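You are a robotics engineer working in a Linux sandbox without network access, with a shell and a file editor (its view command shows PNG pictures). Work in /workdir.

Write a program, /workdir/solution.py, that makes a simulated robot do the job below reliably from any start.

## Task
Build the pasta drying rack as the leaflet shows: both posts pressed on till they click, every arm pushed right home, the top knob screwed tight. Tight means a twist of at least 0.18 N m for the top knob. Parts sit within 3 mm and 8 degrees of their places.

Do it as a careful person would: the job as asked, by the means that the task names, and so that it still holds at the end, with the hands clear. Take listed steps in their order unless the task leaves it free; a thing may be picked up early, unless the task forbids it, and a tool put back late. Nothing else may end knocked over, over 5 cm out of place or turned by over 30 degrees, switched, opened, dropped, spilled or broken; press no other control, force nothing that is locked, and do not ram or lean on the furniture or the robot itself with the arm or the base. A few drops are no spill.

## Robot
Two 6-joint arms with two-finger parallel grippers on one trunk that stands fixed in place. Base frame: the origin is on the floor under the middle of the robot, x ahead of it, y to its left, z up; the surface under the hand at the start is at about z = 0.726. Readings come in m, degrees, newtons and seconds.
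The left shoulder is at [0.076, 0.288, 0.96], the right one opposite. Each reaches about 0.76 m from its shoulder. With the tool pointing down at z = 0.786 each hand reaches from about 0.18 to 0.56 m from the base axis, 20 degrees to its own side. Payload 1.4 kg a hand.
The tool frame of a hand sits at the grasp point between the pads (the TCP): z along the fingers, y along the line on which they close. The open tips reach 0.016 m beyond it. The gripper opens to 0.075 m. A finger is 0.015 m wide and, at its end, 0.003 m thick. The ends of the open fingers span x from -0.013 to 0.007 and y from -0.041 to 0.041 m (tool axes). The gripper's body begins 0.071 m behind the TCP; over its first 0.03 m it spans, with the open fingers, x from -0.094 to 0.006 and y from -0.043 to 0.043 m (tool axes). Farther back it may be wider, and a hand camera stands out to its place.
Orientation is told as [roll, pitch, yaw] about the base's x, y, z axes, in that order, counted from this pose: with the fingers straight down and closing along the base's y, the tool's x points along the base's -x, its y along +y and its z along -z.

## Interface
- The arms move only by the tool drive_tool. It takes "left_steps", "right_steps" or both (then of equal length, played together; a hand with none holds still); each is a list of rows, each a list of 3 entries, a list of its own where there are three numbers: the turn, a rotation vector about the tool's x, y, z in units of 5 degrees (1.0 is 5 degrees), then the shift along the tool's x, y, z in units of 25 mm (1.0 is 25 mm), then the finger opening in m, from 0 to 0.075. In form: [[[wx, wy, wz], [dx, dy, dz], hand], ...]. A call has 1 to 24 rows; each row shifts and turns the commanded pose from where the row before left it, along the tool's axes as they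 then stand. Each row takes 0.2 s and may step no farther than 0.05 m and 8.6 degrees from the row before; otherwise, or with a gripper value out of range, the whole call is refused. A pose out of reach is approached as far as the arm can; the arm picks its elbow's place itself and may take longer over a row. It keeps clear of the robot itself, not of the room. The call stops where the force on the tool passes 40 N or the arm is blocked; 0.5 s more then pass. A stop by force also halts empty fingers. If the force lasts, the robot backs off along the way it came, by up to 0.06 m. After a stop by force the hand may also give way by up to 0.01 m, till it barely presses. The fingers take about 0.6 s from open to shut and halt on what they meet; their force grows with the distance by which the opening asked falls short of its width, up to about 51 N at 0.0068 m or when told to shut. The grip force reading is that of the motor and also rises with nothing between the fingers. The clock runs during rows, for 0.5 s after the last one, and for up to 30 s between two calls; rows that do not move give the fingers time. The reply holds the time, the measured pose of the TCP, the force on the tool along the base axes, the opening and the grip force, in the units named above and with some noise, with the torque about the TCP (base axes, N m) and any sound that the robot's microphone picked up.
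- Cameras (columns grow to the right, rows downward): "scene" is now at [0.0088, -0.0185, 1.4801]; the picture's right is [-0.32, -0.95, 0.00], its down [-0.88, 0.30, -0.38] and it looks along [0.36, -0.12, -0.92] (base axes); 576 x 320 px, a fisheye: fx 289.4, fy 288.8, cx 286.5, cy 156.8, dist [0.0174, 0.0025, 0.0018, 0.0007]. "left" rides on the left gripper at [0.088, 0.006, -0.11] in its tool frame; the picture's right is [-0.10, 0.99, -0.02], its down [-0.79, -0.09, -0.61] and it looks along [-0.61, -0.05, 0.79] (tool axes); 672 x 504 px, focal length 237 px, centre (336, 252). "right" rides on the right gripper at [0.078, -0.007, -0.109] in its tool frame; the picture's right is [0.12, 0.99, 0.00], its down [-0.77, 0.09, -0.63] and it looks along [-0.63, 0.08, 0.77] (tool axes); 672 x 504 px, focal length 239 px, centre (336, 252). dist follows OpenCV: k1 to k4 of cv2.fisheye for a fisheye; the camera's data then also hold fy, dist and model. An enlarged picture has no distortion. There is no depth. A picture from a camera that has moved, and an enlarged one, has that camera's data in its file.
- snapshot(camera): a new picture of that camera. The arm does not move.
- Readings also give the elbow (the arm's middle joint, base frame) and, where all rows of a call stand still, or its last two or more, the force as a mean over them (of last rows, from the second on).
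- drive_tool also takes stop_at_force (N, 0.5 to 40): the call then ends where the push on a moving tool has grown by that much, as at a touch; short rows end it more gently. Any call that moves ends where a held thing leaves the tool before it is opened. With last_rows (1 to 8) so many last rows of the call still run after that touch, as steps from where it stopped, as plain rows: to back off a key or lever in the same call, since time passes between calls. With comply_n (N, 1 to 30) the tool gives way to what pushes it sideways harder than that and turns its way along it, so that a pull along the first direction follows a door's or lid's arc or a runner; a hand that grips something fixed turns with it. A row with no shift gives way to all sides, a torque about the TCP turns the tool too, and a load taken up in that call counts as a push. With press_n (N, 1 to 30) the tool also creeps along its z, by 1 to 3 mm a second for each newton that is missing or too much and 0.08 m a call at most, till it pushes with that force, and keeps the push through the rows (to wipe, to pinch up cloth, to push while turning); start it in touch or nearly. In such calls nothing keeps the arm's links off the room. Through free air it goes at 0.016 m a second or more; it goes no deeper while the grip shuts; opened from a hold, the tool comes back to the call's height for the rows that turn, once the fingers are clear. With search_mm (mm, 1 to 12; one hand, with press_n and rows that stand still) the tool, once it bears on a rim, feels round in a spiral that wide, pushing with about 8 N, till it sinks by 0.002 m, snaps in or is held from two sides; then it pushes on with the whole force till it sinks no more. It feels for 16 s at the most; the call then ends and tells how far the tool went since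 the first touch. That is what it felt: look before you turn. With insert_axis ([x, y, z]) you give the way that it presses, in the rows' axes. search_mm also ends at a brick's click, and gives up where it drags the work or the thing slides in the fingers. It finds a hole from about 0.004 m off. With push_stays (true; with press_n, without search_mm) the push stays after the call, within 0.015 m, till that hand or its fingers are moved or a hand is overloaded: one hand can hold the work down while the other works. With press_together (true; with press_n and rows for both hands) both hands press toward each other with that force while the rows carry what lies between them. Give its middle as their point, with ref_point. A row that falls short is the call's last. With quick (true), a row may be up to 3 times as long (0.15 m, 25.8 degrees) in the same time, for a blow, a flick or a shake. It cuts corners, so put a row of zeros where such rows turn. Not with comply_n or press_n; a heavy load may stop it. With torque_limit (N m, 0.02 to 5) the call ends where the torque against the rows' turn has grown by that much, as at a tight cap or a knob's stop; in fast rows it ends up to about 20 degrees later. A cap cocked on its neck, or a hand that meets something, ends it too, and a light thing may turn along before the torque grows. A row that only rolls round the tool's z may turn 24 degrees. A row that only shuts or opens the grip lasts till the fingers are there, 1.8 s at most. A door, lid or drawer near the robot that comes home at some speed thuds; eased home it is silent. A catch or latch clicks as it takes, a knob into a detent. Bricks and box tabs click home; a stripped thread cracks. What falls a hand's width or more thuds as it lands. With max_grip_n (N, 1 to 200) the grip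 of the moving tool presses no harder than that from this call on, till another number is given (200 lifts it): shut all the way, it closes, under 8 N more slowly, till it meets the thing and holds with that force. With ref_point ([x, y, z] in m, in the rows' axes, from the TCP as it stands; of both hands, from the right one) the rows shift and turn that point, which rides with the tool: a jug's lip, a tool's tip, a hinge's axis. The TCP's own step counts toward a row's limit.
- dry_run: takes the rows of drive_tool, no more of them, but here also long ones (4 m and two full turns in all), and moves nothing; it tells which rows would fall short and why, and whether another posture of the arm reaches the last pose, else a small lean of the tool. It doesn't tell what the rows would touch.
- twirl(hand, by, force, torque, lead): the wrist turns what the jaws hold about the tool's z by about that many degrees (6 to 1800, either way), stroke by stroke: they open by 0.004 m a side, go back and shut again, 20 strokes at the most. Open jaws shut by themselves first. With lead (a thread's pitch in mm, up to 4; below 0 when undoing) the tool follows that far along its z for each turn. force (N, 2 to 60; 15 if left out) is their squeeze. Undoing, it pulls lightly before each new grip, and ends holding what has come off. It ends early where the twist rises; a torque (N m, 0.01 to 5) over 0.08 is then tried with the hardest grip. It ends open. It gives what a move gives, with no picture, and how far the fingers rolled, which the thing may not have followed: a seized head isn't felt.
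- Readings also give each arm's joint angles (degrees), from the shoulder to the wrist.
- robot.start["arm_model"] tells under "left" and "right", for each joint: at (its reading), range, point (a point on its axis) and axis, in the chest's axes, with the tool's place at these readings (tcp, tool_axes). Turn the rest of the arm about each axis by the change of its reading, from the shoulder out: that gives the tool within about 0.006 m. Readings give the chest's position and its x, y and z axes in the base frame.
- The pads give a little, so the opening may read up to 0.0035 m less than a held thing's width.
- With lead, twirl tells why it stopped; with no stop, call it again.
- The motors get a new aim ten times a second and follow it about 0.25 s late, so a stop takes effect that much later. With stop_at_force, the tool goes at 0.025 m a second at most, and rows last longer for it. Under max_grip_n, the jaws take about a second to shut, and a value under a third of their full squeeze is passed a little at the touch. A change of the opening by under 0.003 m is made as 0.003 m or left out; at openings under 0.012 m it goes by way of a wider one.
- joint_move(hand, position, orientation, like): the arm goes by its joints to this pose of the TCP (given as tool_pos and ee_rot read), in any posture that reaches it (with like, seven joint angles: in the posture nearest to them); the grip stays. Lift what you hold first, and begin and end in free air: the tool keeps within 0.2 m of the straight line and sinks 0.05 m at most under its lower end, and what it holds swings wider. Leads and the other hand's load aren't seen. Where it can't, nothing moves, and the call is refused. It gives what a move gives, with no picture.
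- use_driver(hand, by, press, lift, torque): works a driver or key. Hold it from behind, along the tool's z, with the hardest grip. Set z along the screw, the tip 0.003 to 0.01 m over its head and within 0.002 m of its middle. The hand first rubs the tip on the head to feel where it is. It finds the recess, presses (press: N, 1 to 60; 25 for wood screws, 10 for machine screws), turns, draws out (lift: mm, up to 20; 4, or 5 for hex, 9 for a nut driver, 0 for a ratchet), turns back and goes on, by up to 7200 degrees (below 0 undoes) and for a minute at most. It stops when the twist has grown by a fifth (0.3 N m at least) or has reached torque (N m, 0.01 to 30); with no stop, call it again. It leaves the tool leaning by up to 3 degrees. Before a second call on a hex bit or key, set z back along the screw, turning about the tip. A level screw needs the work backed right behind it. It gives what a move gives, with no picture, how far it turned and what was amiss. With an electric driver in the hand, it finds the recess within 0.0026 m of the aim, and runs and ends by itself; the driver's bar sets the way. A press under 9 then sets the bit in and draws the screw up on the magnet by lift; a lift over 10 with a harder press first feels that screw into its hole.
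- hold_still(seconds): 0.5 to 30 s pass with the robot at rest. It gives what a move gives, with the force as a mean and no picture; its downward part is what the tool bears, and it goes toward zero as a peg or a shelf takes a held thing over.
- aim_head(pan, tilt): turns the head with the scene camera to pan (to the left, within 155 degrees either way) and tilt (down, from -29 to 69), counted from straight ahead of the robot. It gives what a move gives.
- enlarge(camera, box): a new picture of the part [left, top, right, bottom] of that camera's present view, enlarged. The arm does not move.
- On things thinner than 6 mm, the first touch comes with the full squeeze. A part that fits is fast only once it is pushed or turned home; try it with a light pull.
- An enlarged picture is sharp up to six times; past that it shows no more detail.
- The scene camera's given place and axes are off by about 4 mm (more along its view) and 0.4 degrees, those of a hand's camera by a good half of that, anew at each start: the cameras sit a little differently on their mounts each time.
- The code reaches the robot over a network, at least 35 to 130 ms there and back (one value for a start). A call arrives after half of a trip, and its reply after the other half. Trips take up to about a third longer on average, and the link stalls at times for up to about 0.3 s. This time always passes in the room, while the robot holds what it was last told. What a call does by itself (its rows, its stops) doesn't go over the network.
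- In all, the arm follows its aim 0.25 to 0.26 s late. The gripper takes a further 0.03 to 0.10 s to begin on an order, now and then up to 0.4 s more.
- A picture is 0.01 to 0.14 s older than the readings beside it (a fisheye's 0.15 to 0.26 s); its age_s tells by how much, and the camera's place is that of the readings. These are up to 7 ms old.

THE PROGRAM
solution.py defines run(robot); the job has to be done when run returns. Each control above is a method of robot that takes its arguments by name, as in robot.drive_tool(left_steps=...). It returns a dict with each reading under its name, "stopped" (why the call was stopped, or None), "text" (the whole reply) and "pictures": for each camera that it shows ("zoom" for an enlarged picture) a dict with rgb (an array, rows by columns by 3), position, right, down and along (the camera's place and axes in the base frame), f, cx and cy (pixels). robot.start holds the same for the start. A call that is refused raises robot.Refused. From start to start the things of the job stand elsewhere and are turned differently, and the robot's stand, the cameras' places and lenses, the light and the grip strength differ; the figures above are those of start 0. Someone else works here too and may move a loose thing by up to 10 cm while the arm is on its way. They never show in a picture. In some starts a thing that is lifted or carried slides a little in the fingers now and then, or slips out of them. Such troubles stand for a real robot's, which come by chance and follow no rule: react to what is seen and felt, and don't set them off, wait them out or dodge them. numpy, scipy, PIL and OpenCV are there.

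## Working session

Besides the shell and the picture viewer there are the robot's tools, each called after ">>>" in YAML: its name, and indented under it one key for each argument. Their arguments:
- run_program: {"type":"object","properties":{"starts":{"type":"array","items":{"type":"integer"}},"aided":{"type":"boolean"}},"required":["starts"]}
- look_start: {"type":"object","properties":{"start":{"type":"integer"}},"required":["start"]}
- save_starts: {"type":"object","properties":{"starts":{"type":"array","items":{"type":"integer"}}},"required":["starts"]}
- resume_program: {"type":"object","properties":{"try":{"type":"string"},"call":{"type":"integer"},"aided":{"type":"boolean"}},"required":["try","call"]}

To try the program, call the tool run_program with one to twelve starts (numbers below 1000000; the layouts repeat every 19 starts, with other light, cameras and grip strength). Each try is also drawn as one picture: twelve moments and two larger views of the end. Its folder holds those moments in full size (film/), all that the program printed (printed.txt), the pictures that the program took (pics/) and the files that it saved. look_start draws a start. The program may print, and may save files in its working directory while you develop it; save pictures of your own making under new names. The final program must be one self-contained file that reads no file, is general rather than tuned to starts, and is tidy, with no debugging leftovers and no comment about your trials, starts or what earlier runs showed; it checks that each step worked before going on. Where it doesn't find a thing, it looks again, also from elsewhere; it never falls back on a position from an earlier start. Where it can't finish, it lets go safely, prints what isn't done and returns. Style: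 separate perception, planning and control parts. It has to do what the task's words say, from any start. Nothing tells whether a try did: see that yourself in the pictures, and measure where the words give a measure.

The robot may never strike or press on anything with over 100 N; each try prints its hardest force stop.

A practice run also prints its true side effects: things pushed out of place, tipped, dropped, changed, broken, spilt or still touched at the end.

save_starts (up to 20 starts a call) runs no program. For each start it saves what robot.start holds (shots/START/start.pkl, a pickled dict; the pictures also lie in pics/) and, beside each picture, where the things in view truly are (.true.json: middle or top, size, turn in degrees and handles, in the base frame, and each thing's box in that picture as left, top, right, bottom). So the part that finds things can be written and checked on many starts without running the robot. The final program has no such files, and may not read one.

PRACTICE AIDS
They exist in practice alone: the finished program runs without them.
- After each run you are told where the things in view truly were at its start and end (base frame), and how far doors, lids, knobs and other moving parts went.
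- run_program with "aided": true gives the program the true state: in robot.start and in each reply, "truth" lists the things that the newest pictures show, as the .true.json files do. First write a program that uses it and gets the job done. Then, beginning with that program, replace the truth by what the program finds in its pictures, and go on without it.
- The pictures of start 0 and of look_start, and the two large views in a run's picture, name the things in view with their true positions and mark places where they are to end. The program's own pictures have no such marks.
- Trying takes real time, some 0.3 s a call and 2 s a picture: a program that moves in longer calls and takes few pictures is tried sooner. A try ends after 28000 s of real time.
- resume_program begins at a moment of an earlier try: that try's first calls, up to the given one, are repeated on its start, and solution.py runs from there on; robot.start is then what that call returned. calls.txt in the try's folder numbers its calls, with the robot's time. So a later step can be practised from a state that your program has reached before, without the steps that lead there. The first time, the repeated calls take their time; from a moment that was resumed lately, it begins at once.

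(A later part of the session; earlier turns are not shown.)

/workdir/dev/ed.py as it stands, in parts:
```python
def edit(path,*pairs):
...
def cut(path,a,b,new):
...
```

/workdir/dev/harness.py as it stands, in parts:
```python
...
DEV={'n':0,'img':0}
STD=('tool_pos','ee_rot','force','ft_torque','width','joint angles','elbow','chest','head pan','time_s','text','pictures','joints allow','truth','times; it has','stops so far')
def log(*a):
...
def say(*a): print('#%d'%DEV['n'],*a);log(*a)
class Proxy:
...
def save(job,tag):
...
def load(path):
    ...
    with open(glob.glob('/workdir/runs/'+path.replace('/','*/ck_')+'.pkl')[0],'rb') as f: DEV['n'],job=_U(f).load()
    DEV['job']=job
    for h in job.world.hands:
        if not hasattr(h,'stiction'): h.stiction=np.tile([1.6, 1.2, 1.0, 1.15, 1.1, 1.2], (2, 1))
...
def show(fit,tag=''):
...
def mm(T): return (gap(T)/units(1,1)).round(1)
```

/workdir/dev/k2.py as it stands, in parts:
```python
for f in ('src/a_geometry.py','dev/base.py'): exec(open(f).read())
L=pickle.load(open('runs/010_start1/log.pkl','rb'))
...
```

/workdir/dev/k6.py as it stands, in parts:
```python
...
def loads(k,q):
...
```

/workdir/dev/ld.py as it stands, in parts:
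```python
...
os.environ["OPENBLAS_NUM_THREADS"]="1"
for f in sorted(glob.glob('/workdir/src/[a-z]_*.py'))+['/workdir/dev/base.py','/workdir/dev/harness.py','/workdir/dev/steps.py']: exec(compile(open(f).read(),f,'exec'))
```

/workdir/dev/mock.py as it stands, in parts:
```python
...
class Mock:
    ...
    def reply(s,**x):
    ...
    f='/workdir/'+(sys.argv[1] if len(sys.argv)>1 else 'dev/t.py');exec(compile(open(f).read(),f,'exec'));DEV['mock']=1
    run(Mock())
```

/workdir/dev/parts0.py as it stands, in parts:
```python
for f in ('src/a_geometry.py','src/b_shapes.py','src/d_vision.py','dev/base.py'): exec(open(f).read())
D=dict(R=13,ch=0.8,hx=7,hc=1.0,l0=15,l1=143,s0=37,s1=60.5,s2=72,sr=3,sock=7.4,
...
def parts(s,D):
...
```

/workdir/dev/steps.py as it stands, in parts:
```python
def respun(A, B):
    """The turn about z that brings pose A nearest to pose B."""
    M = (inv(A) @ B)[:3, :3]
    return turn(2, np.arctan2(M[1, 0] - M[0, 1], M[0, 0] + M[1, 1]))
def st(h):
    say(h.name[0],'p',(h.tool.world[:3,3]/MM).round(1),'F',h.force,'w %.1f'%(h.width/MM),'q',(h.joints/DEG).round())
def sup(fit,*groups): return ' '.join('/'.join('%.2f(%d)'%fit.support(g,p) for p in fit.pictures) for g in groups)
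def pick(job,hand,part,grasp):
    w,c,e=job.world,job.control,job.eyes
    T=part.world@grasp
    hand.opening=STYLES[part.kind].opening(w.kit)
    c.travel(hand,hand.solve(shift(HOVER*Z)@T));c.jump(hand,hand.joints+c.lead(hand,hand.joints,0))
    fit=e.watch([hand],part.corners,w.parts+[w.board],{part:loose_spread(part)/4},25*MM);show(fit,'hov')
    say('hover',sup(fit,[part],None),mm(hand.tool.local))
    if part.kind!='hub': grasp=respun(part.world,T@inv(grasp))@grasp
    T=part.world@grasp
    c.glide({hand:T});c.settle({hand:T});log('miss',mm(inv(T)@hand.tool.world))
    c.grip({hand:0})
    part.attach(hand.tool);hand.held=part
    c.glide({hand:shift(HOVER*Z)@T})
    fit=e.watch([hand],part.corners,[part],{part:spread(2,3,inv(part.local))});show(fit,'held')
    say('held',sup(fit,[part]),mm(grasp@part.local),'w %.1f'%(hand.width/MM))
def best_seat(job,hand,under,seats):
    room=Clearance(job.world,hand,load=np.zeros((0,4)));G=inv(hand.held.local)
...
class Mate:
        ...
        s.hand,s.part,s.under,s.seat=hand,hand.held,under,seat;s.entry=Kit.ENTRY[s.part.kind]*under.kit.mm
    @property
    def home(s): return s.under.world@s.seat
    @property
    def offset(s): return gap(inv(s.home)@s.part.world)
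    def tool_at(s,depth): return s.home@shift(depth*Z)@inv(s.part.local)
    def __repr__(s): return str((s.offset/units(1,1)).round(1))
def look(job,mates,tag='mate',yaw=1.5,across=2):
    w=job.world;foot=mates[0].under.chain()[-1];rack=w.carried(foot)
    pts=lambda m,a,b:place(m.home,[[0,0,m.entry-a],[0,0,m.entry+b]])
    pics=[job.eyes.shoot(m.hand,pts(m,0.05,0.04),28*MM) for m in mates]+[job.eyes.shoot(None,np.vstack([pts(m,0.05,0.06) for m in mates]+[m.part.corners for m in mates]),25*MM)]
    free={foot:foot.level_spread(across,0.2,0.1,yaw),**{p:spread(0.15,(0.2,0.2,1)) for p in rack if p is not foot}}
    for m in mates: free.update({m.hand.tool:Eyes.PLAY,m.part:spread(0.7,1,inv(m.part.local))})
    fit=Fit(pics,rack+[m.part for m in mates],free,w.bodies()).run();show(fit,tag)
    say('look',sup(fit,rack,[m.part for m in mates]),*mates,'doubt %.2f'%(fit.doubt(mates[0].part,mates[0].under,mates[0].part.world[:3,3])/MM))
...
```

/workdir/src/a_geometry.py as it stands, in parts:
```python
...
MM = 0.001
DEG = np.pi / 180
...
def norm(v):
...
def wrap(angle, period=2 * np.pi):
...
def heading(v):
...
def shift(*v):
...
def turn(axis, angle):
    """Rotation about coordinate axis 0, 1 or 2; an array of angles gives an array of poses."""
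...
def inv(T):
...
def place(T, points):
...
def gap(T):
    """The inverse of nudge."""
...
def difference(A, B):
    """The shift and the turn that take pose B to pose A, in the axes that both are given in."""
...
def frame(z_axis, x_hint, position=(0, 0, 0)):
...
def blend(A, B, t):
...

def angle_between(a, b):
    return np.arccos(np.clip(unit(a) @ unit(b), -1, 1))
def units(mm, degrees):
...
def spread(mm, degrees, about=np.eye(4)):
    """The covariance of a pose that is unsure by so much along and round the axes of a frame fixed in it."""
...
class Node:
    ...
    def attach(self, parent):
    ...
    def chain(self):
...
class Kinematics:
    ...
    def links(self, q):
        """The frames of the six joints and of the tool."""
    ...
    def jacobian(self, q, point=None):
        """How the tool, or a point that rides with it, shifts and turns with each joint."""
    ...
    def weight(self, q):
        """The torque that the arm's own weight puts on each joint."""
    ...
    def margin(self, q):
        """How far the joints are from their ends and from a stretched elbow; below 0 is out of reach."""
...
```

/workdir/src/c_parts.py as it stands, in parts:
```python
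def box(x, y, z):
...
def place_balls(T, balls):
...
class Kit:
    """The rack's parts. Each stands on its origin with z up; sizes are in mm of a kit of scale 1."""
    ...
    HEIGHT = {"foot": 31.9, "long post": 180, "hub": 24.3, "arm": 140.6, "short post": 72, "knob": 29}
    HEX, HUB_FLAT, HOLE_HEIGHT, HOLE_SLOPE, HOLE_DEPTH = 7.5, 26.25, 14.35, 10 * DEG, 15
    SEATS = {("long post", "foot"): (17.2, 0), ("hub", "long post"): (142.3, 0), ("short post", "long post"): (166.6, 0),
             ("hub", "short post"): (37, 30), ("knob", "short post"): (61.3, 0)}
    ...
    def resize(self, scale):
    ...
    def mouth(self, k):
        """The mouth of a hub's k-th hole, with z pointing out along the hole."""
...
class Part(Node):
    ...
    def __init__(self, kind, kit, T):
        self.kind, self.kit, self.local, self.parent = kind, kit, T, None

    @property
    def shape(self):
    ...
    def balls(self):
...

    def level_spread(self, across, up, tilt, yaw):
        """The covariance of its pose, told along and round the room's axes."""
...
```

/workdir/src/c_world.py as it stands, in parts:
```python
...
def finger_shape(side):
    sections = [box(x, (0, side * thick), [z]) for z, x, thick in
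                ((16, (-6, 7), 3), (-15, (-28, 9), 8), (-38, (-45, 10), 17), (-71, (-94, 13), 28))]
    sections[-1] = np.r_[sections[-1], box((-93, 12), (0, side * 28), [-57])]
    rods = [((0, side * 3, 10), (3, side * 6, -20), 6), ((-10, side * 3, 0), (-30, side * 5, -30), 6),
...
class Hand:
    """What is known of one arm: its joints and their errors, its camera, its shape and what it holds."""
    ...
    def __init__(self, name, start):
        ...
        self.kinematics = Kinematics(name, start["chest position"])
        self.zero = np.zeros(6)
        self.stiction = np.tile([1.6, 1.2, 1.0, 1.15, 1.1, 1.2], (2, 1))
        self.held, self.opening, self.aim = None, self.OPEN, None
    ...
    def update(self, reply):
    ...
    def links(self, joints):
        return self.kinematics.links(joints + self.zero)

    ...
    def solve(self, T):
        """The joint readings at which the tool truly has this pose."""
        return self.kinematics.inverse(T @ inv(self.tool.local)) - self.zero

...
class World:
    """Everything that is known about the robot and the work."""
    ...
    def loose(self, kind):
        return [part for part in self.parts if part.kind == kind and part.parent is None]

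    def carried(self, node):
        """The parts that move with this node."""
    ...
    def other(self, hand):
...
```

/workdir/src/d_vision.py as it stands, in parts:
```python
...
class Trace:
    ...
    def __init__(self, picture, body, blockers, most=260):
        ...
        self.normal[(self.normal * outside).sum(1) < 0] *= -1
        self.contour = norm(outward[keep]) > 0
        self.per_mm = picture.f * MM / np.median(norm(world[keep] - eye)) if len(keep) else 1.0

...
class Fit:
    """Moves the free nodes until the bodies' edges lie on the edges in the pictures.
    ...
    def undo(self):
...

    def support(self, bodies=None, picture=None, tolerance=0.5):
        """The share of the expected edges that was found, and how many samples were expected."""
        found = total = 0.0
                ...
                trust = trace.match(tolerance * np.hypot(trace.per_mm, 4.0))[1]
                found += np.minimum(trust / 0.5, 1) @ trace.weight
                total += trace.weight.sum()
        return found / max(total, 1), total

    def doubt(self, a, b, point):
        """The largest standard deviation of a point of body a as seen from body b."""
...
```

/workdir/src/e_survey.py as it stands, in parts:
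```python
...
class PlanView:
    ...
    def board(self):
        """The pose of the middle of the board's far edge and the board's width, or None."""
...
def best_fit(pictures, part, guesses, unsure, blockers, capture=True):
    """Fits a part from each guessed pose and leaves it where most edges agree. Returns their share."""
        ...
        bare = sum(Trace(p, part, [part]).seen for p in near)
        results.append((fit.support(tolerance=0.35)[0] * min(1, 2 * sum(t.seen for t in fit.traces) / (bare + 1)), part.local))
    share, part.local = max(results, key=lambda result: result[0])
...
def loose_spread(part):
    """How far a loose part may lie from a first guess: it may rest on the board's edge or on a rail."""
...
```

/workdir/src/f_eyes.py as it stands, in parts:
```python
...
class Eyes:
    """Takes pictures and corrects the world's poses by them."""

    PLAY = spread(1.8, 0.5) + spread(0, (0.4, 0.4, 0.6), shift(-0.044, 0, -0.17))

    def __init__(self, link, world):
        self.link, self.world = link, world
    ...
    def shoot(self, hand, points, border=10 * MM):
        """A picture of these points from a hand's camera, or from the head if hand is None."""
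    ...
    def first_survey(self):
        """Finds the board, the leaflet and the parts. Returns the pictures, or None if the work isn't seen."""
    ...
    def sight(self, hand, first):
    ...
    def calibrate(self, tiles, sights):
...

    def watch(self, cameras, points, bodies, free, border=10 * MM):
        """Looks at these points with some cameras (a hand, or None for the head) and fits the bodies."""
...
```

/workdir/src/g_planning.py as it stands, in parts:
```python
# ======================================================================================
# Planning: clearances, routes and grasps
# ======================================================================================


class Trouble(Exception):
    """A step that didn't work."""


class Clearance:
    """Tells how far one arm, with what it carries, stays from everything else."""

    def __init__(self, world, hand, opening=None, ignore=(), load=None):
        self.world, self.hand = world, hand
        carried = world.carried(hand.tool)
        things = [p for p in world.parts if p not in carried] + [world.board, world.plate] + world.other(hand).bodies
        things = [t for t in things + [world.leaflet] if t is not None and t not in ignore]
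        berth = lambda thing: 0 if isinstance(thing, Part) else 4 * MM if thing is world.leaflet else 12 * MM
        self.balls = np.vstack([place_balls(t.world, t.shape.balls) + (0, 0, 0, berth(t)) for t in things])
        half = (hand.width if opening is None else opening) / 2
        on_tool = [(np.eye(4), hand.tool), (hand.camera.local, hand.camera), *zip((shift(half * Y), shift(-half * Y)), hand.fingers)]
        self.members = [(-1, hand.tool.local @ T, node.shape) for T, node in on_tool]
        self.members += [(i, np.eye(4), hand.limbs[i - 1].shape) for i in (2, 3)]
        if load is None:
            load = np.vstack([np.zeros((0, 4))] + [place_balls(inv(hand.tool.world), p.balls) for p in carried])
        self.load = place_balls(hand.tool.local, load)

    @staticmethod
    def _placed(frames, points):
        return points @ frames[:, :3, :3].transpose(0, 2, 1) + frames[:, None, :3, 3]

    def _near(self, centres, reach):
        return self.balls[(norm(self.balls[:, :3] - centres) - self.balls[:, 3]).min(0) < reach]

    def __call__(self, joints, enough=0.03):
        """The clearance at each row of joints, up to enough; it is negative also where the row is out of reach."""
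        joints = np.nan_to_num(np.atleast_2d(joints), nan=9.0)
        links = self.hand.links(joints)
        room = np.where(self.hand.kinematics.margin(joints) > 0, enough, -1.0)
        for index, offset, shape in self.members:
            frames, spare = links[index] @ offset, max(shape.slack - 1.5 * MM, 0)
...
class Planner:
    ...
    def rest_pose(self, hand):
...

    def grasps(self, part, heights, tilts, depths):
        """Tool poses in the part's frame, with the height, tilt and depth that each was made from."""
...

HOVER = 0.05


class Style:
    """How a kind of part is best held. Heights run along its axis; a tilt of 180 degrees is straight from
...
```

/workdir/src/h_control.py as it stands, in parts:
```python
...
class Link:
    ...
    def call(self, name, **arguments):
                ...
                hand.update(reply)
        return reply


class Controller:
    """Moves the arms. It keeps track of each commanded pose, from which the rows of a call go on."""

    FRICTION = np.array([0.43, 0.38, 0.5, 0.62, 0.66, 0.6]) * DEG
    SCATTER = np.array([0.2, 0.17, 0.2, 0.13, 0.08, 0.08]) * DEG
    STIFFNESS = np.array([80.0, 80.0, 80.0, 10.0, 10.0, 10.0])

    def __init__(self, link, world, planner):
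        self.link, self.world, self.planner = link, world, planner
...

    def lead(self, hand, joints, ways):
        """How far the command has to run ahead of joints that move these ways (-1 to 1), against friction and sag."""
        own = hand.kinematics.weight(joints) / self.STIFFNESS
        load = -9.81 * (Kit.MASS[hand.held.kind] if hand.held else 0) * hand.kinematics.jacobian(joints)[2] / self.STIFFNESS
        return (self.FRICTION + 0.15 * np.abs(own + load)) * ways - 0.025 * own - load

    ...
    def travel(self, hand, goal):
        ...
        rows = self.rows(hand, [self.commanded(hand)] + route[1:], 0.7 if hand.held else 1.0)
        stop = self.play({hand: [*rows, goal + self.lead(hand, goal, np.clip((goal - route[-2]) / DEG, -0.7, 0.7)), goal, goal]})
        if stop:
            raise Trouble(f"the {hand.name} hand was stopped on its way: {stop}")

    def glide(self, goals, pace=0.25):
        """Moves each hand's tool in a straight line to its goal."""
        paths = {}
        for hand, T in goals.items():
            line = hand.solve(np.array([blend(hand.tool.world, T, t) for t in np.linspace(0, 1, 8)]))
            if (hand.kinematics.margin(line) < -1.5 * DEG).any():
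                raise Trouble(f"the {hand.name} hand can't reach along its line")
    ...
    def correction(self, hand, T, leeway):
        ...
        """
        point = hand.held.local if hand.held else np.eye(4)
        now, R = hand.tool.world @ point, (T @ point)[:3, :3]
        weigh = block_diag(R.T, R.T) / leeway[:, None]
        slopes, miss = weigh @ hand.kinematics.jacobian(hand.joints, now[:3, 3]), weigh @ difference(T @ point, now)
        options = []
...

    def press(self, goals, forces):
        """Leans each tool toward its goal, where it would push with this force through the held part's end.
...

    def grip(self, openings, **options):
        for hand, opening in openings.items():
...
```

```bash
cd /workdir && cp -r src /tmp/src_ctx3 && cp dev/steps.py dev/steps_old.py && python - <<'E'
exec(open('dev/ed.py').read())
edit('src/c_parts.py','10 * DEG, 15\n','10 * DEG, 14.7\n',
'''        self.kind, self.kit, self.local, self.parent = kind, kit, T, None
''','''        self.kind, self.kit, self.local, self.parent = kind, kit, T, None
        self.seat, self.home = None, False
''',
'''    def level_spread(self''','''    @property
    def offset(self):
        """How far it is from its seat on the part under it."""
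        return gap(inv(self.seat) @ self.local)

    def twins(self):
        """The poses that it can't be told from: an arm may go in with either end."""
        if self.kind != "arm" or self.parent is not None:
            return [self.world]
        ends = place(self.world, np.outer((0, Kit.HEIGHT["arm"] * self.kit.mm), Z))
        return [frame(b - a, -Z, a) for a, b in (ends, ends[::-1])]

    def level_spread(self''')
edit('src/c_world.py','box(x, (0, side * thick), [z])','box(x, (side * 1.4, side * thick), [z])','box((-93, 12), (0, side * 28), [-57])','box((-93, 12), (side * 1.4, side * 28), [-57])',
'        self.zero = np.zeros(6)\n','        self.zero, self.flex = np.zeros(6), np.zeros(6)\n',
'links(joints + self.zero)','links(joints + self.zero - self.flex)','inv(self.tool.local)) - self.zero','inv(self.tool.local)) - self.zero + self.flex',
'''    def carried(self, node):''','''    def on(self, under, kind):
        return [part for part in self.parts if part.kind == kind and part.parent is under]

    def arm_in(self, hub, hole):
        """The arm in a hub's hole, or None."""
        way = self.kit.mouth(hole)[:3, 2]
        return next((arm for arm in self.on(hub, "arm") if arm.seat[:3, 2] @ way > 0.9), None)

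    @property
    def foot(self):
        return next((part for part in self.parts if part.kind == "foot"), None)

    @property
    def rack(self):
        return self.carried(self.foot)

    def carried(self, node):''','''        return [part for part in self.parts if part.kind == kind and part.parent is None]
''','''        return self.on(None, kind)
''')
edit('src/a_geometry.py','''def angle_between''','''def respun(A, B):
    """The turn about its own z axis that brings pose A nearest to pose B."""
    M = inv(A) @ B
    return turn(2, np.arctan2(M[1, 0] - M[0, 1], M[0, 0] + M[1, 1]))


def angle_between''')
edit('src/d_vision.py','''        self.contour = norm(outward[keep]) > 0
''','''        self.rim = np.abs(tangents[keep, 2]) < 0.5
''','''    def support(self, bodies=None, picture=None, tolerance=0.5):
        """The share of the expected edges that was found, and how many samples were expected."""''',
'''    def support(self, bodies=None, picture=None, tolerance=0.5, rims=False):
        """The share of the expected edges (or only of those round the axis) that was found, and how many were expected."""''',
'''                found += np.minimum(trust / 0.5, 1) @ trace.weight
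                total += trace.weight.sum()
        return found / max(total, 1), total
''','''                weight = trace.weight * (trace.rim | (not rims))
                found += np.minimum(trust / 0.5, 1) @ weight
                total += weight.sum()
        return found / max(total, 1), total

    def certainty(self, body, tolerance=0.5):
        """The body's support, but less where only its sides were found and not its ends."""
        ends, count = self.support([body], None, tolerance, True)
        return min(self.support([body], None, tolerance)[0], ends + 0.2 + (count < 6))
''')
edit('src/e_survey.py','fit.support(tolerance=0.35)[0] * min','fit.certainty(part, 0.35) * min')
cut('src/f_eyes.py','    def watch(self',None,'''    def _play(self, part, across):
        """How far a part may have moved against what carries it; the rack may have slid by across mm."""
        if part.parent is None:
            tall = len(self.world.carried(part)) > 1
            return part.level_spread(across, 0.2, 0.2, 0.5 * across) if tall else loose_spread(part) / 4
        if not isinstance(part.parent, Part):
            return spread((0.7, 0.3, 0.7), (0.7, 1.2, 0.7), inv(part.local))
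        if part.kind == "arm":
            return spread((0.2, 0.2, 0.5 if part.home else 1.5), (0.8, 0.8, 0))
        return spread((0.15, 0.15, 0.15 if part.home else 1), (0.2, 0.2, 1))

    def _fit(self, pictures, bodies, across=2):
        free = {hand.tool: self.PLAY for hand in self.world.hands}
        free.update({part: self._play(part, across) for part in bodies if part is not self.world.board})
        fit = Fit(pictures, bodies, free, self.world.bodies()).run()
        show(fit)
        return fit

    def _rephase(self, pictures, part):
        """Finds anew how a part with six-sided ends is turned about its own axis."""
        if part.kind in ("foot", "long post", "short post"):
            guesses = [part.world @ turn(2, angle * DEG) for angle in (0, -10, 10, -20, 20, 30)]
            best_fit(pictures, part, guesses, lambda _: spread(0.3, (0.2, 0.2, 6)), self.world.bodies(), False)

    def locate(self, hand, part):
        """Looks at a loose part from the hand above it. Tells whether it still lies there."""
        world, pictures = self.world, [self.shoot(hand, part.corners, 25 * MM)]
        free = {hand.tool: self.PLAY, part: self._play(part, 2)}
        fit = Fit(pictures, world.parts + [world.board], free, world.bodies()).run()
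        show(fit)
        log("locate", part.kind, sup(fit, [part], None), "%.2f" % fit.certainty(part), mm(hand.tool.local))
        if fit.certainty(part) < self.ENOUGH:
            fit.undo()
            return False
        self._rephase(pictures, part)
        return True

    def in_hand(self, hand):
        """Finds how the held part sits in the fingers, also after it has slid. Tells whether it was seen."""
        part, blockers = hand.held, self.world.bodies()
        pictures, start, before = [self.shoot(hand, part.corners, 15 * MM)], part.local, part.world
        unsure = lambda _: spread((2, 0.7, 2), (1.5, 3, 1.5), inv(part.local))
        share = best_fit(pictures, part, [before], unsure, blockers)
        if share < 0.85:
            guesses = [hand.tool.world @ shift(drop * MM * Z) @ turn(1, tilt * DEG) @ start @ shift(slide * MM * Z)
                       for tilt in (0, -10, 10, -20, 20) for slide, drop in ((0, 0), (0, 5), (-8, 0), (8, 0), (-16, 0), (16, 0))]
            share = best_fit(pictures, part, guesses, unsure, blockers)
        log("in hand", part.kind, "%.2f" % share, mm(inv(start) @ part.local))
        if share < self.ENOUGH:
            part.local = start
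        return share >= self.ENOUGH

    def mating(self, mate, across=2):
        """Measures a held part against its seat. Tells whether both were seen."""
        world, part = self.world, mate.part
        axis = place(mate.home, np.outer((mate.entry - 0.05, mate.entry + 0.04), Z))
        pictures = [self.shoot(mate.hand, axis, 28 * MM), self.shoot(None, np.r_[axis, part.corners], 25 * MM)]
        fit = self._fit(pictures, world.rack + [part], across)
        log("look", sup(fit, world.rack, [part]), (mate.offset / units(1, 1)).round(1), "doubt %.2f" % (fit.doubt(part, mate.under, part.world[:3, 3]) / MM), (world.foot.middle / MM).round(1))
        if min(fit.support([part])[0], fit.support(world.rack)[0]) < self.ENOUGH:
            fit.undo()
            return False
        return True

    def rack(self, hands=(), across=2):
        """Looks at the whole rack from the head and from these hands. Returns the fit, or None if it isn't there."""
        rack = self.world.rack
        points = np.vstack([part.corners for part in rack])
        top = points[points[:, 2] > points[:, 2].max() - 0.06]
        fit = self._fit([self.shoot(hand, top) for hand in hands] + [self.shoot(None, points)], rack, across)
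        log("rack", sup(fit, rack), (self.world.foot.middle / MM).round(1), *[p.kind[:3] + "%.1f" % (p.offset[2] / MM) for p in rack if p.parent])
        if fit.support()[0] < self.ENOUGH:
            fit.undo()
            return None
        return fit
''')
edit('src/f_eyes.py','''0, -0.17))
''','''0, -0.17))
    ENOUGH = 0.62
''')
cut('src/g_planning.py','    def grasps(self',None,'''    def _room_for(self, part, poses):
        """How far a part would lie from all other things at each of these poses."""
        world = self.world
        things = [p for p in world.parts if part not in p.chain()] + [world.board]
        others = np.vstack([place_balls(t.world, t.shape.balls) for t in things + [world.leaflet] if t is not None])
        own = [place_balls(T, part.shape.balls)[:, None] for T in poses]
        return np.array([(norm(balls[..., :3] - others[:, :3]) - balls[..., 3] - others[:, 3]).min() for balls in own])

    def site(self):
        """Where to build: a pose on the board whose y axis is the line on which the two hands push in a pair of arms."""
        world, kit = self.world, self.world.kit
        limit = (Kit.BOARD[0] - 62) * kit.mm
        spots = place(world.board.world, [(x, y, 0) for x in np.linspace(-limit, limit, 19) for y in np.arange(-10, 11) * 0.01])
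        room = self._room_for(world.foot, [shift(spot) for spot in spots])
        cost = 3 * np.exp(-room / (4 * MM)) + np.square(place(inv(world.board.world), spots)[:, 1] / 0.06)
        for part in world.loose("hub") + world.loose("short post") + world.loose("knob"):
            cost += np.exp(-np.square(norm(spots - part.middle) / 0.15))
        sites = np.array([[shift(spot) @ turn(2, yaw * DEG) for yaw in range(-20, 21, 5)] for spot in spots])
        arms = [shift(height * kit.mm * Z) @ kit.seats("arm", "hub")[0] for height in (160, 221)]
        holds = [shift(0.085 * Z) @ turn(2, np.pi) @ turn(1, 240 * DEG), shift(0.115 * Z) @ turn(1, 145 * DEG)]
        strain = sum(np.exp(-hand.ease(sites @ turn(2, hand.side * np.pi / 2) @ arm @ hold).clip(-0.2) / (12 * DEG))
                     for hand in world.hands for arm in arms for hold in holds)
        return sites[np.unravel_index(np.argmin(cost[:, None] + strain), strain.shape)]

    def grasps(self, part, style):
        """Tool poses in the part's frame, and what each costs."""
        if part.kind == "hub":
            ways = (np.arange(6) + 0.5) * np.pi / 3
        else:
            ways = heading(part.world[2, :3]) + np.arange(24) * np.pi / 12
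        height, tilt, depth, way = np.array(list(itertools.product(style.heights, style.tilts, style.depths, ways)), float).T
        poses = turn(2, way) @ turn(1, tilt * DEG)
        poses[:, :3, 3] = np.outer(height * self.world.kit.mm, Z) - poses[:, :3, 2] * (16 - depth[:, None]) * MM
        lean, rise = (part.world @ poses)[:, 2, 1:3].T
        usable = (rise < -0.1) & (np.abs(lean) < 0.55)
        return poses[usable], (style.cost(height, tilt, depth) + np.square(lean / 0.25))[usable]

    def choose(self, part, goals, style, hands, way_out=0 * Z):
        """The best hold by which a part can be taken and brought to one of its goals, or None.

        way_out leads from a goal to where the part waits before it goes there.
        """
        world, options = self.world, []
        grasps, base = self.grasps(part, style)
        picks = part.world @ grasps
        taking = np.array([hover(part, picks, share) for share in (0, 0.3, 1)])
        for hand in hands:
            first = hand.ease(taking).min(0)
            usable = np.flatnonzero(first > 2 * DEG)
            for goal in goals:
                there = goal @ grasps[usable]
                leaving = np.array([there, shift(way_out) @ there, there @ shift(-HOVER * Z)])
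                second = hand.ease(leaving).min(0)
                cost = base[usable] + 2 * np.exp(-first[usable] / (8 * DEG)) + 4 * np.exp(-second / (12 * DEG))
                options += [(cost[k], hand, usable[k], goal, leaving[:, k]) for k in np.flatnonzero(second > 4 * DEG)]
        opening, empty = style.opening(world.kit), np.zeros((0, 4))
        before = {hand: Clearance(world, hand, opening, (), empty) for hand in hands}
        after = {hand: Clearance(world, hand, opening, world.carried(part.chain()[-1]), empty) for hand in hands}
        best, room = Hold(np.inf), {}
        for cost, hand, k, goal, leaving in sorted(options, key=lambda option: option[0]):
            if cost >= best.cost:
                break
            if (hand, k) not in room:
                room[hand, k] = before[hand](hand.solve(taking[:, k])).min()
            if room[hand, k] > 0.5 * MM:
                spare = after[hand](hand.solve(leaving)).min()
                cost += 3 * np.exp(-room[hand, k] / (1.5 * MM)) + 3 * np.exp(-max(spare, 0) / (4 * MM))
                if spare > 2 * MM and cost < best.cost:
                    best = Hold(cost, hand, part, part.world, grasps[k], goal, opening)
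        return best if best.hand else None

    def best_goal(self, hand, goals, way_out):
        """The goal that a hand can best bring its part to, or None."""
        room, grasp = Clearance(self.world, hand, load=np.zeros((0, 4))), inv(hand.held.local)
        best = (np.inf, None)
        for goal in goals:
            joints = hand.solve(np.array([goal @ grasp, shift(way_out) @ goal @ grasp, goal @ grasp @ shift(-HOVER * Z)]))
            ease = hand.kinematics.margin(joints).min()
            spare = room(joints).min() if ease > 0 else -1
            if spare > 0:
                best = min(best, (np.exp(-ease / (12 * DEG)) + np.exp(-spare / (6 * MM)), goal), key=lambda option: option[0])
        return best[1]


def hover(part, tool, share=1.0):
    """Where the tool waits before it takes a part: above a loose one, and drawn back from one on the rack."""
    return shift(share * HOVER * Z) @ tool if part.parent is None else tool @ shift(-share * HOVER * Z)


class Hold:
    """A plan to take a part: its pose when the plan was made, the tool's pose in its frame, and its goal."""

    def __init__(self, cost, hand=None, part=None, origin=None, grasp=None, goal=None, opening=None):
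        self.cost, self.hand, self.part, self.origin = cost, hand, part, origin
        self.grasp, self.goal, self.opening = grasp, goal, opening


class Mate:
    """A held part and the seat that it is to take on the part under it."""

    def __init__(self, hand, under, seat):
        self.hand, self.part, self.under = hand, hand.held, under
        self.seat, self.entry = seat, Kit.ENTRY[hand.held.kind] * under.kit.mm

    @property
    def home(self):
        return self.under.world @ self.seat

    @property
    def offset(self):
        return gap(inv(self.home) @ self.part.world)

    @property
    def height(self):
        """How far the part still has to go along its axis."""
        return self.offset[2]

    def tool_at(self, height):
        return self.home @ shift(height * Z) @ inv(self.part.local)


class Style:
    """How a kind of part is best held. Heights run along its axis; a tilt of 180 degrees is straight from
    above, and less than that puts the hand's camera lower; depths tell how far the finger tips pass its axis."""

    def __init__(self, width, heights, tilts, best_tilt, depths):
        self.width, self.heights, self.tilts, self.best_tilt, self.depths = width, heights, tilts, best_tilt, depths

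    def cost(self, height, tilt, depth):
        return np.abs(height - self.heights[0]) / 30 + np.square((tilt - self.best_tilt) / 30) + np.abs(depth - self.depths[0]) / 8

    def opening(self, kit):
        return min(Hand.OPEN, self.width * kit.mm + 18 * MM)


CARRYING = {"foot": Style(42, (25,), range(130, 211, 10), 170, (6, 4)),
            "long post": Style(26, (75, 55, 95, 120), range(100, 261, 10), 120, (12, 8, 6)),
            "hub": Style(52.5, (14,), range(100, 231, 10), 140, (12, 8, 5)),
            "arm": Style(11, (88, 78, 70), range(210, 271, 10), 240, (8, 6, 4, 2)),
            "short post": Style(26, (22,), range(100, 261, 10), 130, (12, 8, 6)),
            "knob": Style(30, (16,), range(110, 221, 10), 150, (12, 8, 6))}
PRESSING = {"long post": Style(26, (130,), range(120, 171, 10), 150, (12,)),
            "hub": CARRYING["hub"],
            "arm": Style(11, (115,), range(120, 166, 5), 150, (12,)),
            "short post": Style(26, (24,), range(120, 171, 10), 150, (12,))}
''')
edit('src/g_planning.py','''class Trouble(Exception):''','''HOVER = 0.05


class Trouble(Exception):''','''======


HOVER''','''======

HOVER''')
edit('src/h_control.py','''    def lead(self, hand, joints, ways):
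        """How far the command has to run ahead of joints that move these ways (-1 to 1), against friction and sag."""''',
'''    def lead(self, hand, joints, ways, spring=0):
        """How far the command has to run ahead of joints that move these ways (-1 to 1), against friction and sag.

        spring is how far each joint's spring is to be wound up besides, to push on something.
        """''','''[2] / self.STIFFNESS
        return (self''','''[2] / self.STIFFNESS - spring
        return (self''',
'''        stop = self.play({hand: [*rows, goal + self.lead(hand, goal, np.clip((goal - route[-2]) / DEG, -0.7, 0.7)), goal, goal]})
        if stop:
            raise Trouble(f"the {hand.name} hand was stopped on its way: {stop}")
''','''        stop = self.play({hand: rows})
        if stop:
            raise Trouble(f"the {hand.name} hand was stopped on its way: {stop}")
        self.jump(hand, goal + self.lead(hand, goal, np.clip((goal - hand.joints) / (0.4 * DEG), -0.8, 0.8)))
''','''            line = hand.solve(np.array([blend(hand.tool.world, T, t) for t in np.linspace(0, 1, 8)]))
''','''            line = hand.solve(np.array([blend(hand.tool.world @ hand.point, T @ hand.point, t)
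                                        for t in np.linspace(0, 1, 16)]) @ inv(hand.point))
''','''        """Moves each hand's tool in a straight line to its goal."""''','''        """Moves each hand's tool to its goal, so that it or the part that it holds goes in a straight line."""''',
'''        point = hand.held.local if hand.held else np.eye(4)
        now, R = hand.tool.world @ point, (T @ point)[:3, :3]
        weigh = block_diag(R.T, R.T) / leeway[:, None]
''','''        now, goal = hand.tool.world @ hand.point, T @ hand.point
        weigh = np.kron(np.eye(2), goal[:3, :3].T) / leeway[:, None]
''','difference(T @ point, now)','difference(goal, now)')
cut('src/h_control.py','    def press(self','    def grip(','''    def press(self, goals, loads):
        """Leans each tool toward its goal, where it would put this force and torque on the held part's end.

        Each joint is a spring, so each is commanded beyond its place by its own share of the load.
        Returns whether that could be done.
        """
        paths, springs = {}, {}
        for hand, T in goals.items():
            springs[hand] = hand.kinematics.jacobian(hand.joints, (T @ hand.point)[:3, 3]).T @ loads[hand] / self.STIFFNESS
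            joints = hand.solve(T) - hand.flex + self.FLEX * springs[hand]
            aim = joints + self.lead(hand, joints, np.clip((joints - hand.joints) / (0.25 * DEG), -0.8, 0.8), springs[hand])
            if not np.abs(aim - hand.joints).max() < self.MOST_WINDUP or hand.kinematics.margin(aim) < -1.5 * DEG:
                return False
            paths[hand] = [*np.linspace(self.commanded(hand), aim, 3)[1:], aim, aim]
        for hand in goals:
            hand.flex = self.FLEX * springs[hand]
        return not self.play(paths)

''')
edit('src/h_control.py','''10.0, 10.0, 10.0])
''','''10.0, 10.0, 10.0])
    FLEX, MOST_WINDUP = 0.06, 27 * DEG
''')
edit('src/c_world.py','''    @property
    def bodies(self):
        return [self.tool''','''    @property
    def point(self):
        """The frame that matters in a move, in the tool's frame: that of the held part, if any."""
        return self.held.local if self.held else np.eye(4)

    @property
    def bodies(self):
        return [self.tool''')
open('src/i_skills.py','w').write('''# ======================================================================================
# Control: handling single parts
# ======================================================================================


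class Skills:
    """Steps that move and look in turn. Each raises Trouble if it didn't work."""

    STAND_OFF = 25 * MM

    def __init__(self, world, eyes, planner, control):
        self.world, self.eyes, self.planner, self.control = world, eyes, planner, control

    def move(self, hand, T):
        hand.tool.local = np.eye(4)
        self.control.travel(hand, hand.solve(T))

    def rest(self, *hands):
        for hand in hands:
            if norm(difference(hand.tool.world, self.planner.rest_pose(hand))[:3]) > 0.03:
                self.move(hand, self.planner.rest_pose(hand))

    def take(self, *holds):
        """Closes the fingers on a loose part, or on parts of the rack."""
        goals = {}
        for hold in holds:
            hold.hand.opening = hold.opening
            self.move(hold.hand, hover(hold.part, hold.origin @ hold.grasp))
        hand, part = holds[0].hand, holds[0].part
        if not (self.eyes.locate(hand, part) if part.parent is None else self.eyes.rack([hold.hand for hold in holds])):
            raise Trouble(f"the {part.kind} isn't where it was")
        for hold in holds:
            T = hold.part.world
            goals[hold.hand] = (T if part.kind == "hub" else T @ respun(T, hold.origin)) @ hold.grasp
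        self.control.glide(goals)
        self.control.settle(goals, units((1.5, 1, 1.5), 2))
        self.control.grip({hand: 0 for hand in goals})
        log("take", part.kind, *[(mm(inv(T) @ hand.tool.world), hand.width) for hand, T in goals.items()])
        if not all(self.grips(hand, part) for hand in goals):
            raise Trouble(f"the fingers missed the {part.kind}")

    def grips(self, hand, part):
        return abs(hand.width + 1.5 * MM - CARRYING[part.kind].width * self.world.kit.mm) < 3.5 * MM

    def let_go(self, *hands):
        self.control.grip({hand: min(Hand.OPEN, hand.width + 20 * MM) for hand in hands})
        for hand in hands:
            hand.held = None
        self.control.glide({hand: hand.tool.world @ shift(-0.9 * HOVER * Z) for hand in hands})

    def pick(self, hold):
        hand, part = hold.hand, hold.part
        part.world = hold.origin
        self.take(hold)
        hand.carry(part)
        self.control.glide({hand: shift(HOVER * Z) @ hand.tool.world})
        self.inspect(hand)

    def inspect(self, hand):
        if not self.grips(hand, hand.held) or not self.eyes.in_hand(hand):
            raise Trouble(f"the {hand.held.kind} has slipped")

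    def put_down(self, hand, goal):
        part = hand.held
        self.move(hand, shift(HOVER * Z) @ goal @ inv(part.local))
        tool_at = lambda height: shift(height * Z) @ goal @ inv(part.local)
        self.control.glide({hand: tool_at(4 * MM)})
        self.control.settle({hand: tool_at(3 * MM)})
        self.control.press({hand: tool_at(-3 * MM)}, {hand: np.r_[-9.81 * Kit.MASS[part.kind] * Z, 0 * Z]})
        self.control.press({hand: hand.tool.world}, {hand: np.r_[-9.81 * Kit.MASS[part.kind] * Z, 0 * Z]})
        part.attach(None)
        part.world = goal
        self.let_go(hand)

    def look(self, mate, across=2):
        if not self.grips(mate.hand, mate.part):
            raise Trouble(f"the {mate.part.kind} has slipped")
        if not self.eyes.mating(mate, across):
            self.inspect(mate.hand)
            if not self.eyes.mating(mate, 6):
                raise Trouble(f"the {mate.part.kind} and its seat aren't both seen")

    def align(self, mate):
        """Brings a held part onto the axis of its seat, just short of touching."""
        self.control.glide({mate.hand: mate.tool_at(mate.entry + 6 * MM)})
        for gap_mm in (3, 2, 2, 2):
            self.control.settle({mate.hand: mate.tool_at(mate.entry + gap_mm * MM)}, units((0.6, 0.6, 1.2), 2))
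            self.look(mate)
            if norm(mate.offset[:2]) < 0.8 * MM and norm(mate.offset[3:]) < 2.5 * DEG:
                break

    def lean(self, mates, force, ahead):
        goals = {mate.hand: mate.tool_at(max(mate.height - ahead, min(mate.height, -3 * MM))) for mate in mates}
        done = self.control.press(goals, {mate.hand: np.r_[-force * mate.home[:3, 2], 0 * Z] for mate in mates})
        log("lean", force, done, *[(mate.offset / units(1, 1)).round(1) for mate in mates], *[mate.hand.force for mate in mates])
        return done

    def enter(self, mate, depth, force):
        """Starts a held part into its seat, so deep and with no more than this force."""
        hand = mate.hand
        self.move(hand, mate.tool_at(mate.entry + self.STAND_OFF))
        self.inspect(hand)
        self.look(mate)
        for _ in range(4):
            self.align(mate)
            for _ in range(3):
                if mate.height > mate.entry - 2 * MM:
                    step = self.control.correction(hand, mate.tool_at(mate.height - 2.5 * MM), units((0.6, 0.6, 0.8), 2))[1]
                    self.control.tap({hand: step}, False)
                    log("creep", (mate.offset / units(1, 1)).round(1))
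            for _ in range(2):
                for share in (0, 0.5, 1):
                    if mate.height > mate.entry - depth - 1.5 * MM:
                        self.lean([mate], share * force, 3 * MM)
                self.lean([mate], 0, 0)
                self.look(mate, 3)
                if mate.height < mate.entry - depth:
                    return
        raise Trouble(f"the {mate.part.kind} doesn't go in")

    def push(self, mates, first, most):
        """Pushes parts along their axes, harder whenever they hardly move. Tells whether a click was heard."""
        force, clicked = first, False
        for _ in range(40):
            before = sum(mate.height for mate in mates)
            if force > most or clicked or not self.lean(mates, force, 4 * MM if force < 8 else 2 * MM):
                break
            clicked = self.control.link.clicked()
            force += 4 * (before - sum(mate.height for mate in mates) < 1.5 * MM)
        for share in (0.5, 0):
            self.lean(mates, share * min(force, most), 0)
        return clicked

    def release(self, *mates):
        for mate in mates:
            mate.part.attach(mate.under)
            mate.part.seat = mate.seat
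        self.let_go(*(mate.hand for mate in mates))

    def regrasp(self, holds):
        """Takes hold of parts that are in their seats."""
        self.take(*holds)
        mates = []
        for hold in holds:
            part, under = hold.part, hold.part.parent
            seat = part.seat @ respun(part.seat, part.local)
            hold.hand.carry(part)
            mates.append(Mate(hold.hand, under, seat))
        return mates

    def swing(self, hold):
        """Turns and slides the whole rack by one of its hubs."""
        hand, hub, foot = hold.hand, hold.part, self.world.foot
        mate, = self.regrasp([hold])
        start = hub.world
        self.control.glide({hand: hold.goal @ inv(hub.local)}, 0.4)
        self.control.settle({hand: hold.goal @ inv(hub.local)}, units(3, 2), 3)
        self.control.press({hand: hand.tool.world}, {hand: np.zeros(6)})
        went = difference(hub.world, start)
        foot.world = shift(*went[:2], 0) @ foot.world @ turn(2, went[5])
        hub.world = mate.home
        self.release(mate)
        self.eyes.rack([hand], 5)


''')
edit('src/c_world.py','''    @property
    def point(self):''','''    def carry(self, part):
        part.attach(self.tool)
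        self.held = part

    @property
    def point(self):''')
edit('src/h_control.py','''        return reply


''','''        return reply

    def clicked(self):
        return any(sound in str(self.reply.get("heard")) for sound in ("snap", "click"))


''')
import os;os.remove('src/i_job.py')
open('src/j_job.py','w').write('''# ======================================================================================
# The job
# ======================================================================================


class Job:
    def __init__(self, robot):
        self.world = World(robot.start)
        self.link = Link(robot, self.world)
        self.planner = Planner(self.world)
        self.eyes = Eyes(self.link, self.world)
        self.control = Controller(self.link, self.world, self.planner)
        self.skills = Skills(self.world, self.eyes, self.planner, self.control)
        self.site = None

    def prepare(self):
        world = self.world
        for hand in world.hands:
            self.control.jump(hand, hand.solve(self.planner.rest_pose(hand)))
        self.link.call("aim_head", pan=0, tilt=58)
        self.link.call("hold_still", seconds=0.5)
        tiles = self.eyes.first_survey()
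        sights = {hand: [] for hand in world.hands}
        for hand in world.hands:
            for joints in self.planner.lookouts(hand, 6):
                self.control.travel(hand, joints)
                view = self.eyes.sight(hand, not sights[hand])
                sights[hand] += [view] * (view is not None)
            self.skills.rest(hand)
        return self.eyes.calibrate(tiles, sights)

    def fetch(self, kind, goals, way_out, hands):
        """Picks up a loose part of this kind so that it can be brought to one of the goals. Returns the hand."""
        holds = []
        for part in sorted(self.world.loose(kind), key=lambda part: norm(part.middle - self.site[:3, 3])):
            if kind != "arm" or hands[0].side * place(inv(self.site), part.middle)[1] > 0:
                for part.world in part.twins():
                    holds += filter(None, [self.planner.choose(part, goals, CARRYING[kind], hands, way_out)])
            if holds and min(hold.cost for hold in holds) < 4:
                break
        if not holds:
            raise Trouble(f"no way to take the {kind}")
        hold = min(holds, key=lambda hold: hold.cost)
        log("fetch", kind, hold.hand.name, "%.1f" % hold.cost, mm(hold.grasp)[2], "tilt %.0f" % (np.arctan2(-hold.grasp[2, 0], hold.grasp[2, 2]) / DEG % 360))
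        self.skills.rest(self.world.other(hold.hand))
        self.skills.pick(hold)
        return hold.hand

    def place_foot(self):
        world = self.world
        self.site = self.planner.site()
        if norm(world.foot.world[:2, 3] - self.site[:2, 3]) > 20 * MM:
            goals = [self.site @ turn(2, yaw * DEG) for yaw in range(30, 360, 60)]
            hand = self.fetch("foot", goals, HOVER * Z, world.hands)
            self.skills.put_down(hand, self.planner.best_goal(hand, goals, HOVER * Z))
            if not self.eyes.locate(hand, world.foot):
                raise Trouble("the foot isn't where it was put")
            self.skills.rest(hand)

    def start(self, kind, under, seats, hands):
        """Fetches a part and starts it into one of these seats."""
        goals = [under.world @ seat for seat in seats]
        way_out = goals[0][:3, 2] * (Kit.ENTRY[kind] * self.world.kit.mm + Skills.STAND_OFF)
        hand = self.fetch(kind, goals, way_out, hands)
        goal = self.planner.best_goal(hand, goals, way_out)
        if goal is None:
            raise Trouble(f"the {kind} can't be brought to its seat as it is held")
        mate = Mate(hand, under, inv(under.world) @ goal)
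        self.skills.enter(mate, *{"arm": (5.5 * MM, 1.5), "knob": (0, 2)}.get(kind, (5 * MM, 4)))
        return mate

    def stack(self, kind, under):
        """Sets a post or a hub on the part under it, unless it is there already."""
        world = self.world
        if not world.on(under, kind):
            mate = self.start(kind, under, world.kit.seats(kind, under.kind), world.hands)
            clicked = self.skills.push([mate], 2, 8 if kind == "hub" else 32)
            mate.part.home = clicked or kind == "hub"
            self.skills.release(mate)
            self.eyes.rack([mate.hand])
            self.skills.rest(mate.hand)
        return world.on(under, kind)[0]

    def face(self, hub, hole):
        """Turns the rack until this hole faces the left hand."""
        for _ in range(4):
            angle = wrap(heading(self.site[:3, 1]) - heading(hub.world[:3, 0]) - hole * np.pi / 3)
            slide = (self.site - hub.world)[:3, 3] * (1, 1, 0)
            log("face", angle / DEG, slide / MM)
            if abs(angle) < 6 * DEG and norm(slide) < 25 * MM:
                return
            slide *= min(1, 15 * MM / norm(slide))
            goals = (shift(slide) @ hub.world @ turn(2, np.clip(angle, -most * DEG, most * DEG)) for most in (70, 35))
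            hold = next(filter(None, (self.planner.choose(hub, [goal], PRESSING["hub"], self.world.hands) for goal in goals)), None)
            if hold is None:
                raise Trouble("no way to turn the rack")
            self.skills.swing(hold)
            self.skills.rest(hold.hand)

    def press_home(self, parts, most):
        holds = [self.planner.choose(part, [part.world], PRESSING[part.kind], hands) for part, hands in parts.items()]
        if None in holds:
            raise Trouble("no hold to press")
        mates = self.skills.regrasp(holds)
        self.skills.push(mates, 6, most)
        self.skills.release(*mates)
        self.eyes.rack([hold.hand for hold in holds], 3)
        for part in parts:
            part.home = part.offset[2] < 1.2 * MM

    def pair(self, hub):
        world = self.world
        is_home = lambda hole: world.arm_in(hub, hole) is not None and world.arm_in(hub, hole).home
        holes = [k for k in range(6) if not (is_home(k) and is_home(k + 3))]
        first = min(holes, key=lambda k: angle_between((hub.world @ world.kit.mouth(k))[:3, 2], self.site[:3, 1]))
        self.face(hub, first)
        holes = dict(zip(world.hands, (first, (first + 3) % 6)))
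        for hand, hole in holes.items():
            if world.arm_in(hub, hole) is None:
                seats = [world.kit.seats("arm", "hub")[hole] @ turn(2, spin * DEG) for spin in (0, -10, 10)]
                self.skills.release(self.start("arm", hub, seats, [hand]))
                self.skills.rest(hand)
                save(self, hand.name)
        self.press_home({world.arm_in(hub, hole): [hand] for hand, hole in holes.items()}, 30)
        self.skills.rest(*world.hands)


''')
open('dev/steps.py','w').write('''def st(h):
    say(h.name[0],'p',(h.tool.world[:3,3]/MM).round(1),'F',h.force,'w %.1f'%(h.width/MM),'q',(h.joints/DEG).round())
def sup(fit,*groups): return ' '.join('/'.join('%.2f(%d)'%fit.support(g,p) for p in fit.pictures) for g in groups)
def radii(job):
    r=job.link.robot.snapshot(camera='scene');t=r.get('truth') or []
    t=t['things'] if isinstance(t,dict) else t
    up=[x for x in t if x['centre'][2]>0.86]
    hubs=[np.array(x['centre']) for x in up if 'hub' in x['name']]
    if hubs: log('truth',hubs[0],*['%.1f/%.0f'%(1e3*norm((x['centre']-hubs[0])[:2]),1e3*(x['centre'][2]-hubs[0][2])) for x in up if 'arm' in x['name']])
def upgrade(job):
    w=job.world
    for h in w.hands: h.__dict__.setdefault('flex',np.zeros(6));h.fingers[0].shape=finger_shape(1);h.fingers[1].shape=finger_shape(-1)
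    w.kit.resize(w.kit.mm/MM)
    for p in w.parts:
        if not hasattr(p,'home'):
            p.seat,p.home=None,False
            if isinstance(p.parent,Part): p.seat=min(w.kit.seats(p.kind,p.parent.kind),key=lambda S:norm(gap(inv(S)@p.local)));p.home=True
    if not hasattr(job,'skills'): job.skills=Skills(w,job.eyes,job.planner,job.control);job.site=None
''')
edit('dev/harness.py',"    DEV['job']=job\n","    DEV['job']=job;upgrade(job)\n","'stops so far')","'stops so far','taken')")
E
cat > dev/t.py <<'E'
def run(robot):
    Proxy(robot);job=load('027/hub');w=job.world;c=job.control
    hub=[p for p in w.parts if p.kind=='hub' and p.parent][0]
    job.site=job.planner.site();say(mm(job.site),w.kit.mm)
    lean=job.skills.lean
    def f(m,F,a):
        r=lean(m,F,a)
        if len(m)>1: radii(job)
        return r
    Skills.lean=lambda s,*a:f(*a)
    job.pair(hub);save(job,'pair')
E
cat >> dev/mock.py <<'E'
E
python - <<'E'
exec(open('/workdir/dev/ed.py').read())
edit('/workdir/dev/mock.py',"    run(Mock())","    Eyes.ENOUGH=-1;Skills.grips=lambda *a:True;Fit.run=lambda s,*a,**k:s;Controller.STIFFNESS0=Controller.STIFFNESS\n    _p=Controller.press;Controller.press=lambda s,g,l:_p(s,g,{h:0*v for h,v in l.items()})\n    run(Mock())")
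E
time python dev/mock.py | tail; grep -v tap /tmp/mock/dev.txt | cut -c1-150 | awk '{k=$2} k!=p{print} {p=k}' | head -50
```

```text
#163 [346.7  13.5 734.5   0.    0.    0. ] 0.0009825747125594996
#163 [346.7  13.5 734.5   0.    0.    0. ] 0.0009825747125594996
#163 face 24.554818140781087 [-0.819 14.812 -0.   ]
#167 rack 0.00(0)/0.00(0) [346.2  -0.3 750. ] lon-0.8 hub0.4
#169 take hub (array([ 0.4,  0.4,  0. , -0.1,  0. ,  0. ]), 0.01)
#175 rack 0.00(0)/0.00(0) [345.7  14.8 750. ] lon-0.8 hub-0.0
#177 face -0.05294272154916038 [-0.103 -0.194 -0.   ]
#177 fetch arm left 0.6 90.5 tilt 240
#180 locate arm 0.00(0) 0.00(0) 0.00 [0. 0. 0. 0. 0. 0.]
#182 take arm (array([-0.5,  0.2,  0. ,  0.1, -0. ,  0. ]), 0.01)
#184 in hand arm 0.00 [ 0.  0. -0.  0.  0. -0.]
#189 look 0.00(0)/0.00(0) 0.00(0)/0.00(0) [ 0.1 -2.4 39.5 -0.3 -0.1 -0.2] doubt 3.83 [345.7  14.8 750. ]
#198 creep [-0.4  0.8 12.8  0.3  0.3 -0.4]
#200 lean 0.0 True [-0.5 -0.1  6.2  0.   0.2 -0.1] [0 0 0]
#203 look 0.00(0)/0.00(0) 0.00(0)/0.00(0) [-0.5 -0.1  6.3  0.   0.2 -0.1] doubt 4.21 [345.7  14.8 750. ]
#207 checkpoint left
#207 fetch arm right 0.7 90.5 tilt 240
#210 locate arm 0.00(0) 0.00(0) 0.00 [0. 0. 0. 0. 0. 0.]
#212 take arm (array([ 0.1, -0.1,  0.1, -0.1,  0.1, -0. ]), 0.01)
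#214 in hand arm 0.00 [-0. -0. -0.  0.  0. -0.]
#220 look 0.00(0)/0.00(0) 0.00(0)/0.00(0) [-2.2  0.7 39.7 -0.   0.2  0.2] doubt 3.84 [345.7  14.8 750. ]
#231 creep [ 0.3 -0.3 15.  -0.1  0.6 -0. ]
#233 lean 0.0 True [-0.   1.   9.8  0.1 -0.   0.3] [0 0 0]
#238 look 0.00(0)/0.00(0) 0.00(0)/0.00(0) [-0.1 -0.5  5.6 -0.   0.   0. ] doubt 4.22 [345.7  14.8 750. ]
#242 checkpoint right
#249 rack 0.00(0)/0.00(0)/0.00(0) [345.7  14.8 750. ] lon-0.8 arm5.6 arm6.3 hub-0.0
#251 take arm (array([-0.3, -0. ,  0.1,  0. , -0.1,  0. ]), 0.01) (array([-0., -0.,  0., -0.,  0., -0.]), 0.01)
#252 lean 6 True [-0.6 -0.6  2.5 -0.   0.2  0.1] [-0.6  0.8  2.   0.   0.1  0. ] [0 0 0] [0 0 0]
#280 rack 0.00(0)/0.00(0)/0.00(0) [345.7  14.8 750. ] lon-0.8 arm-2.7 arm-2.8 hub-0.0
#284 checkpoint pair
real	0m3.986s
user	0m3.486s
sys	0m0.397s
```

```bash
cd /workdir && dev/mk && cat > dev/lg <<'E'
#!/bin/sh
# dev/lg RUN [extra grep -v pattern]
grep -v " tap ${2:+\\|$2}" /workdir/runs/$1*/dev.txt | sed 's/np.float64//g;s/array//g;s/  */ /g;s/\[ /[/g' | cut -c1-${W:-190}
E
chmod +x dev/lg
```

```text
(no output)
```

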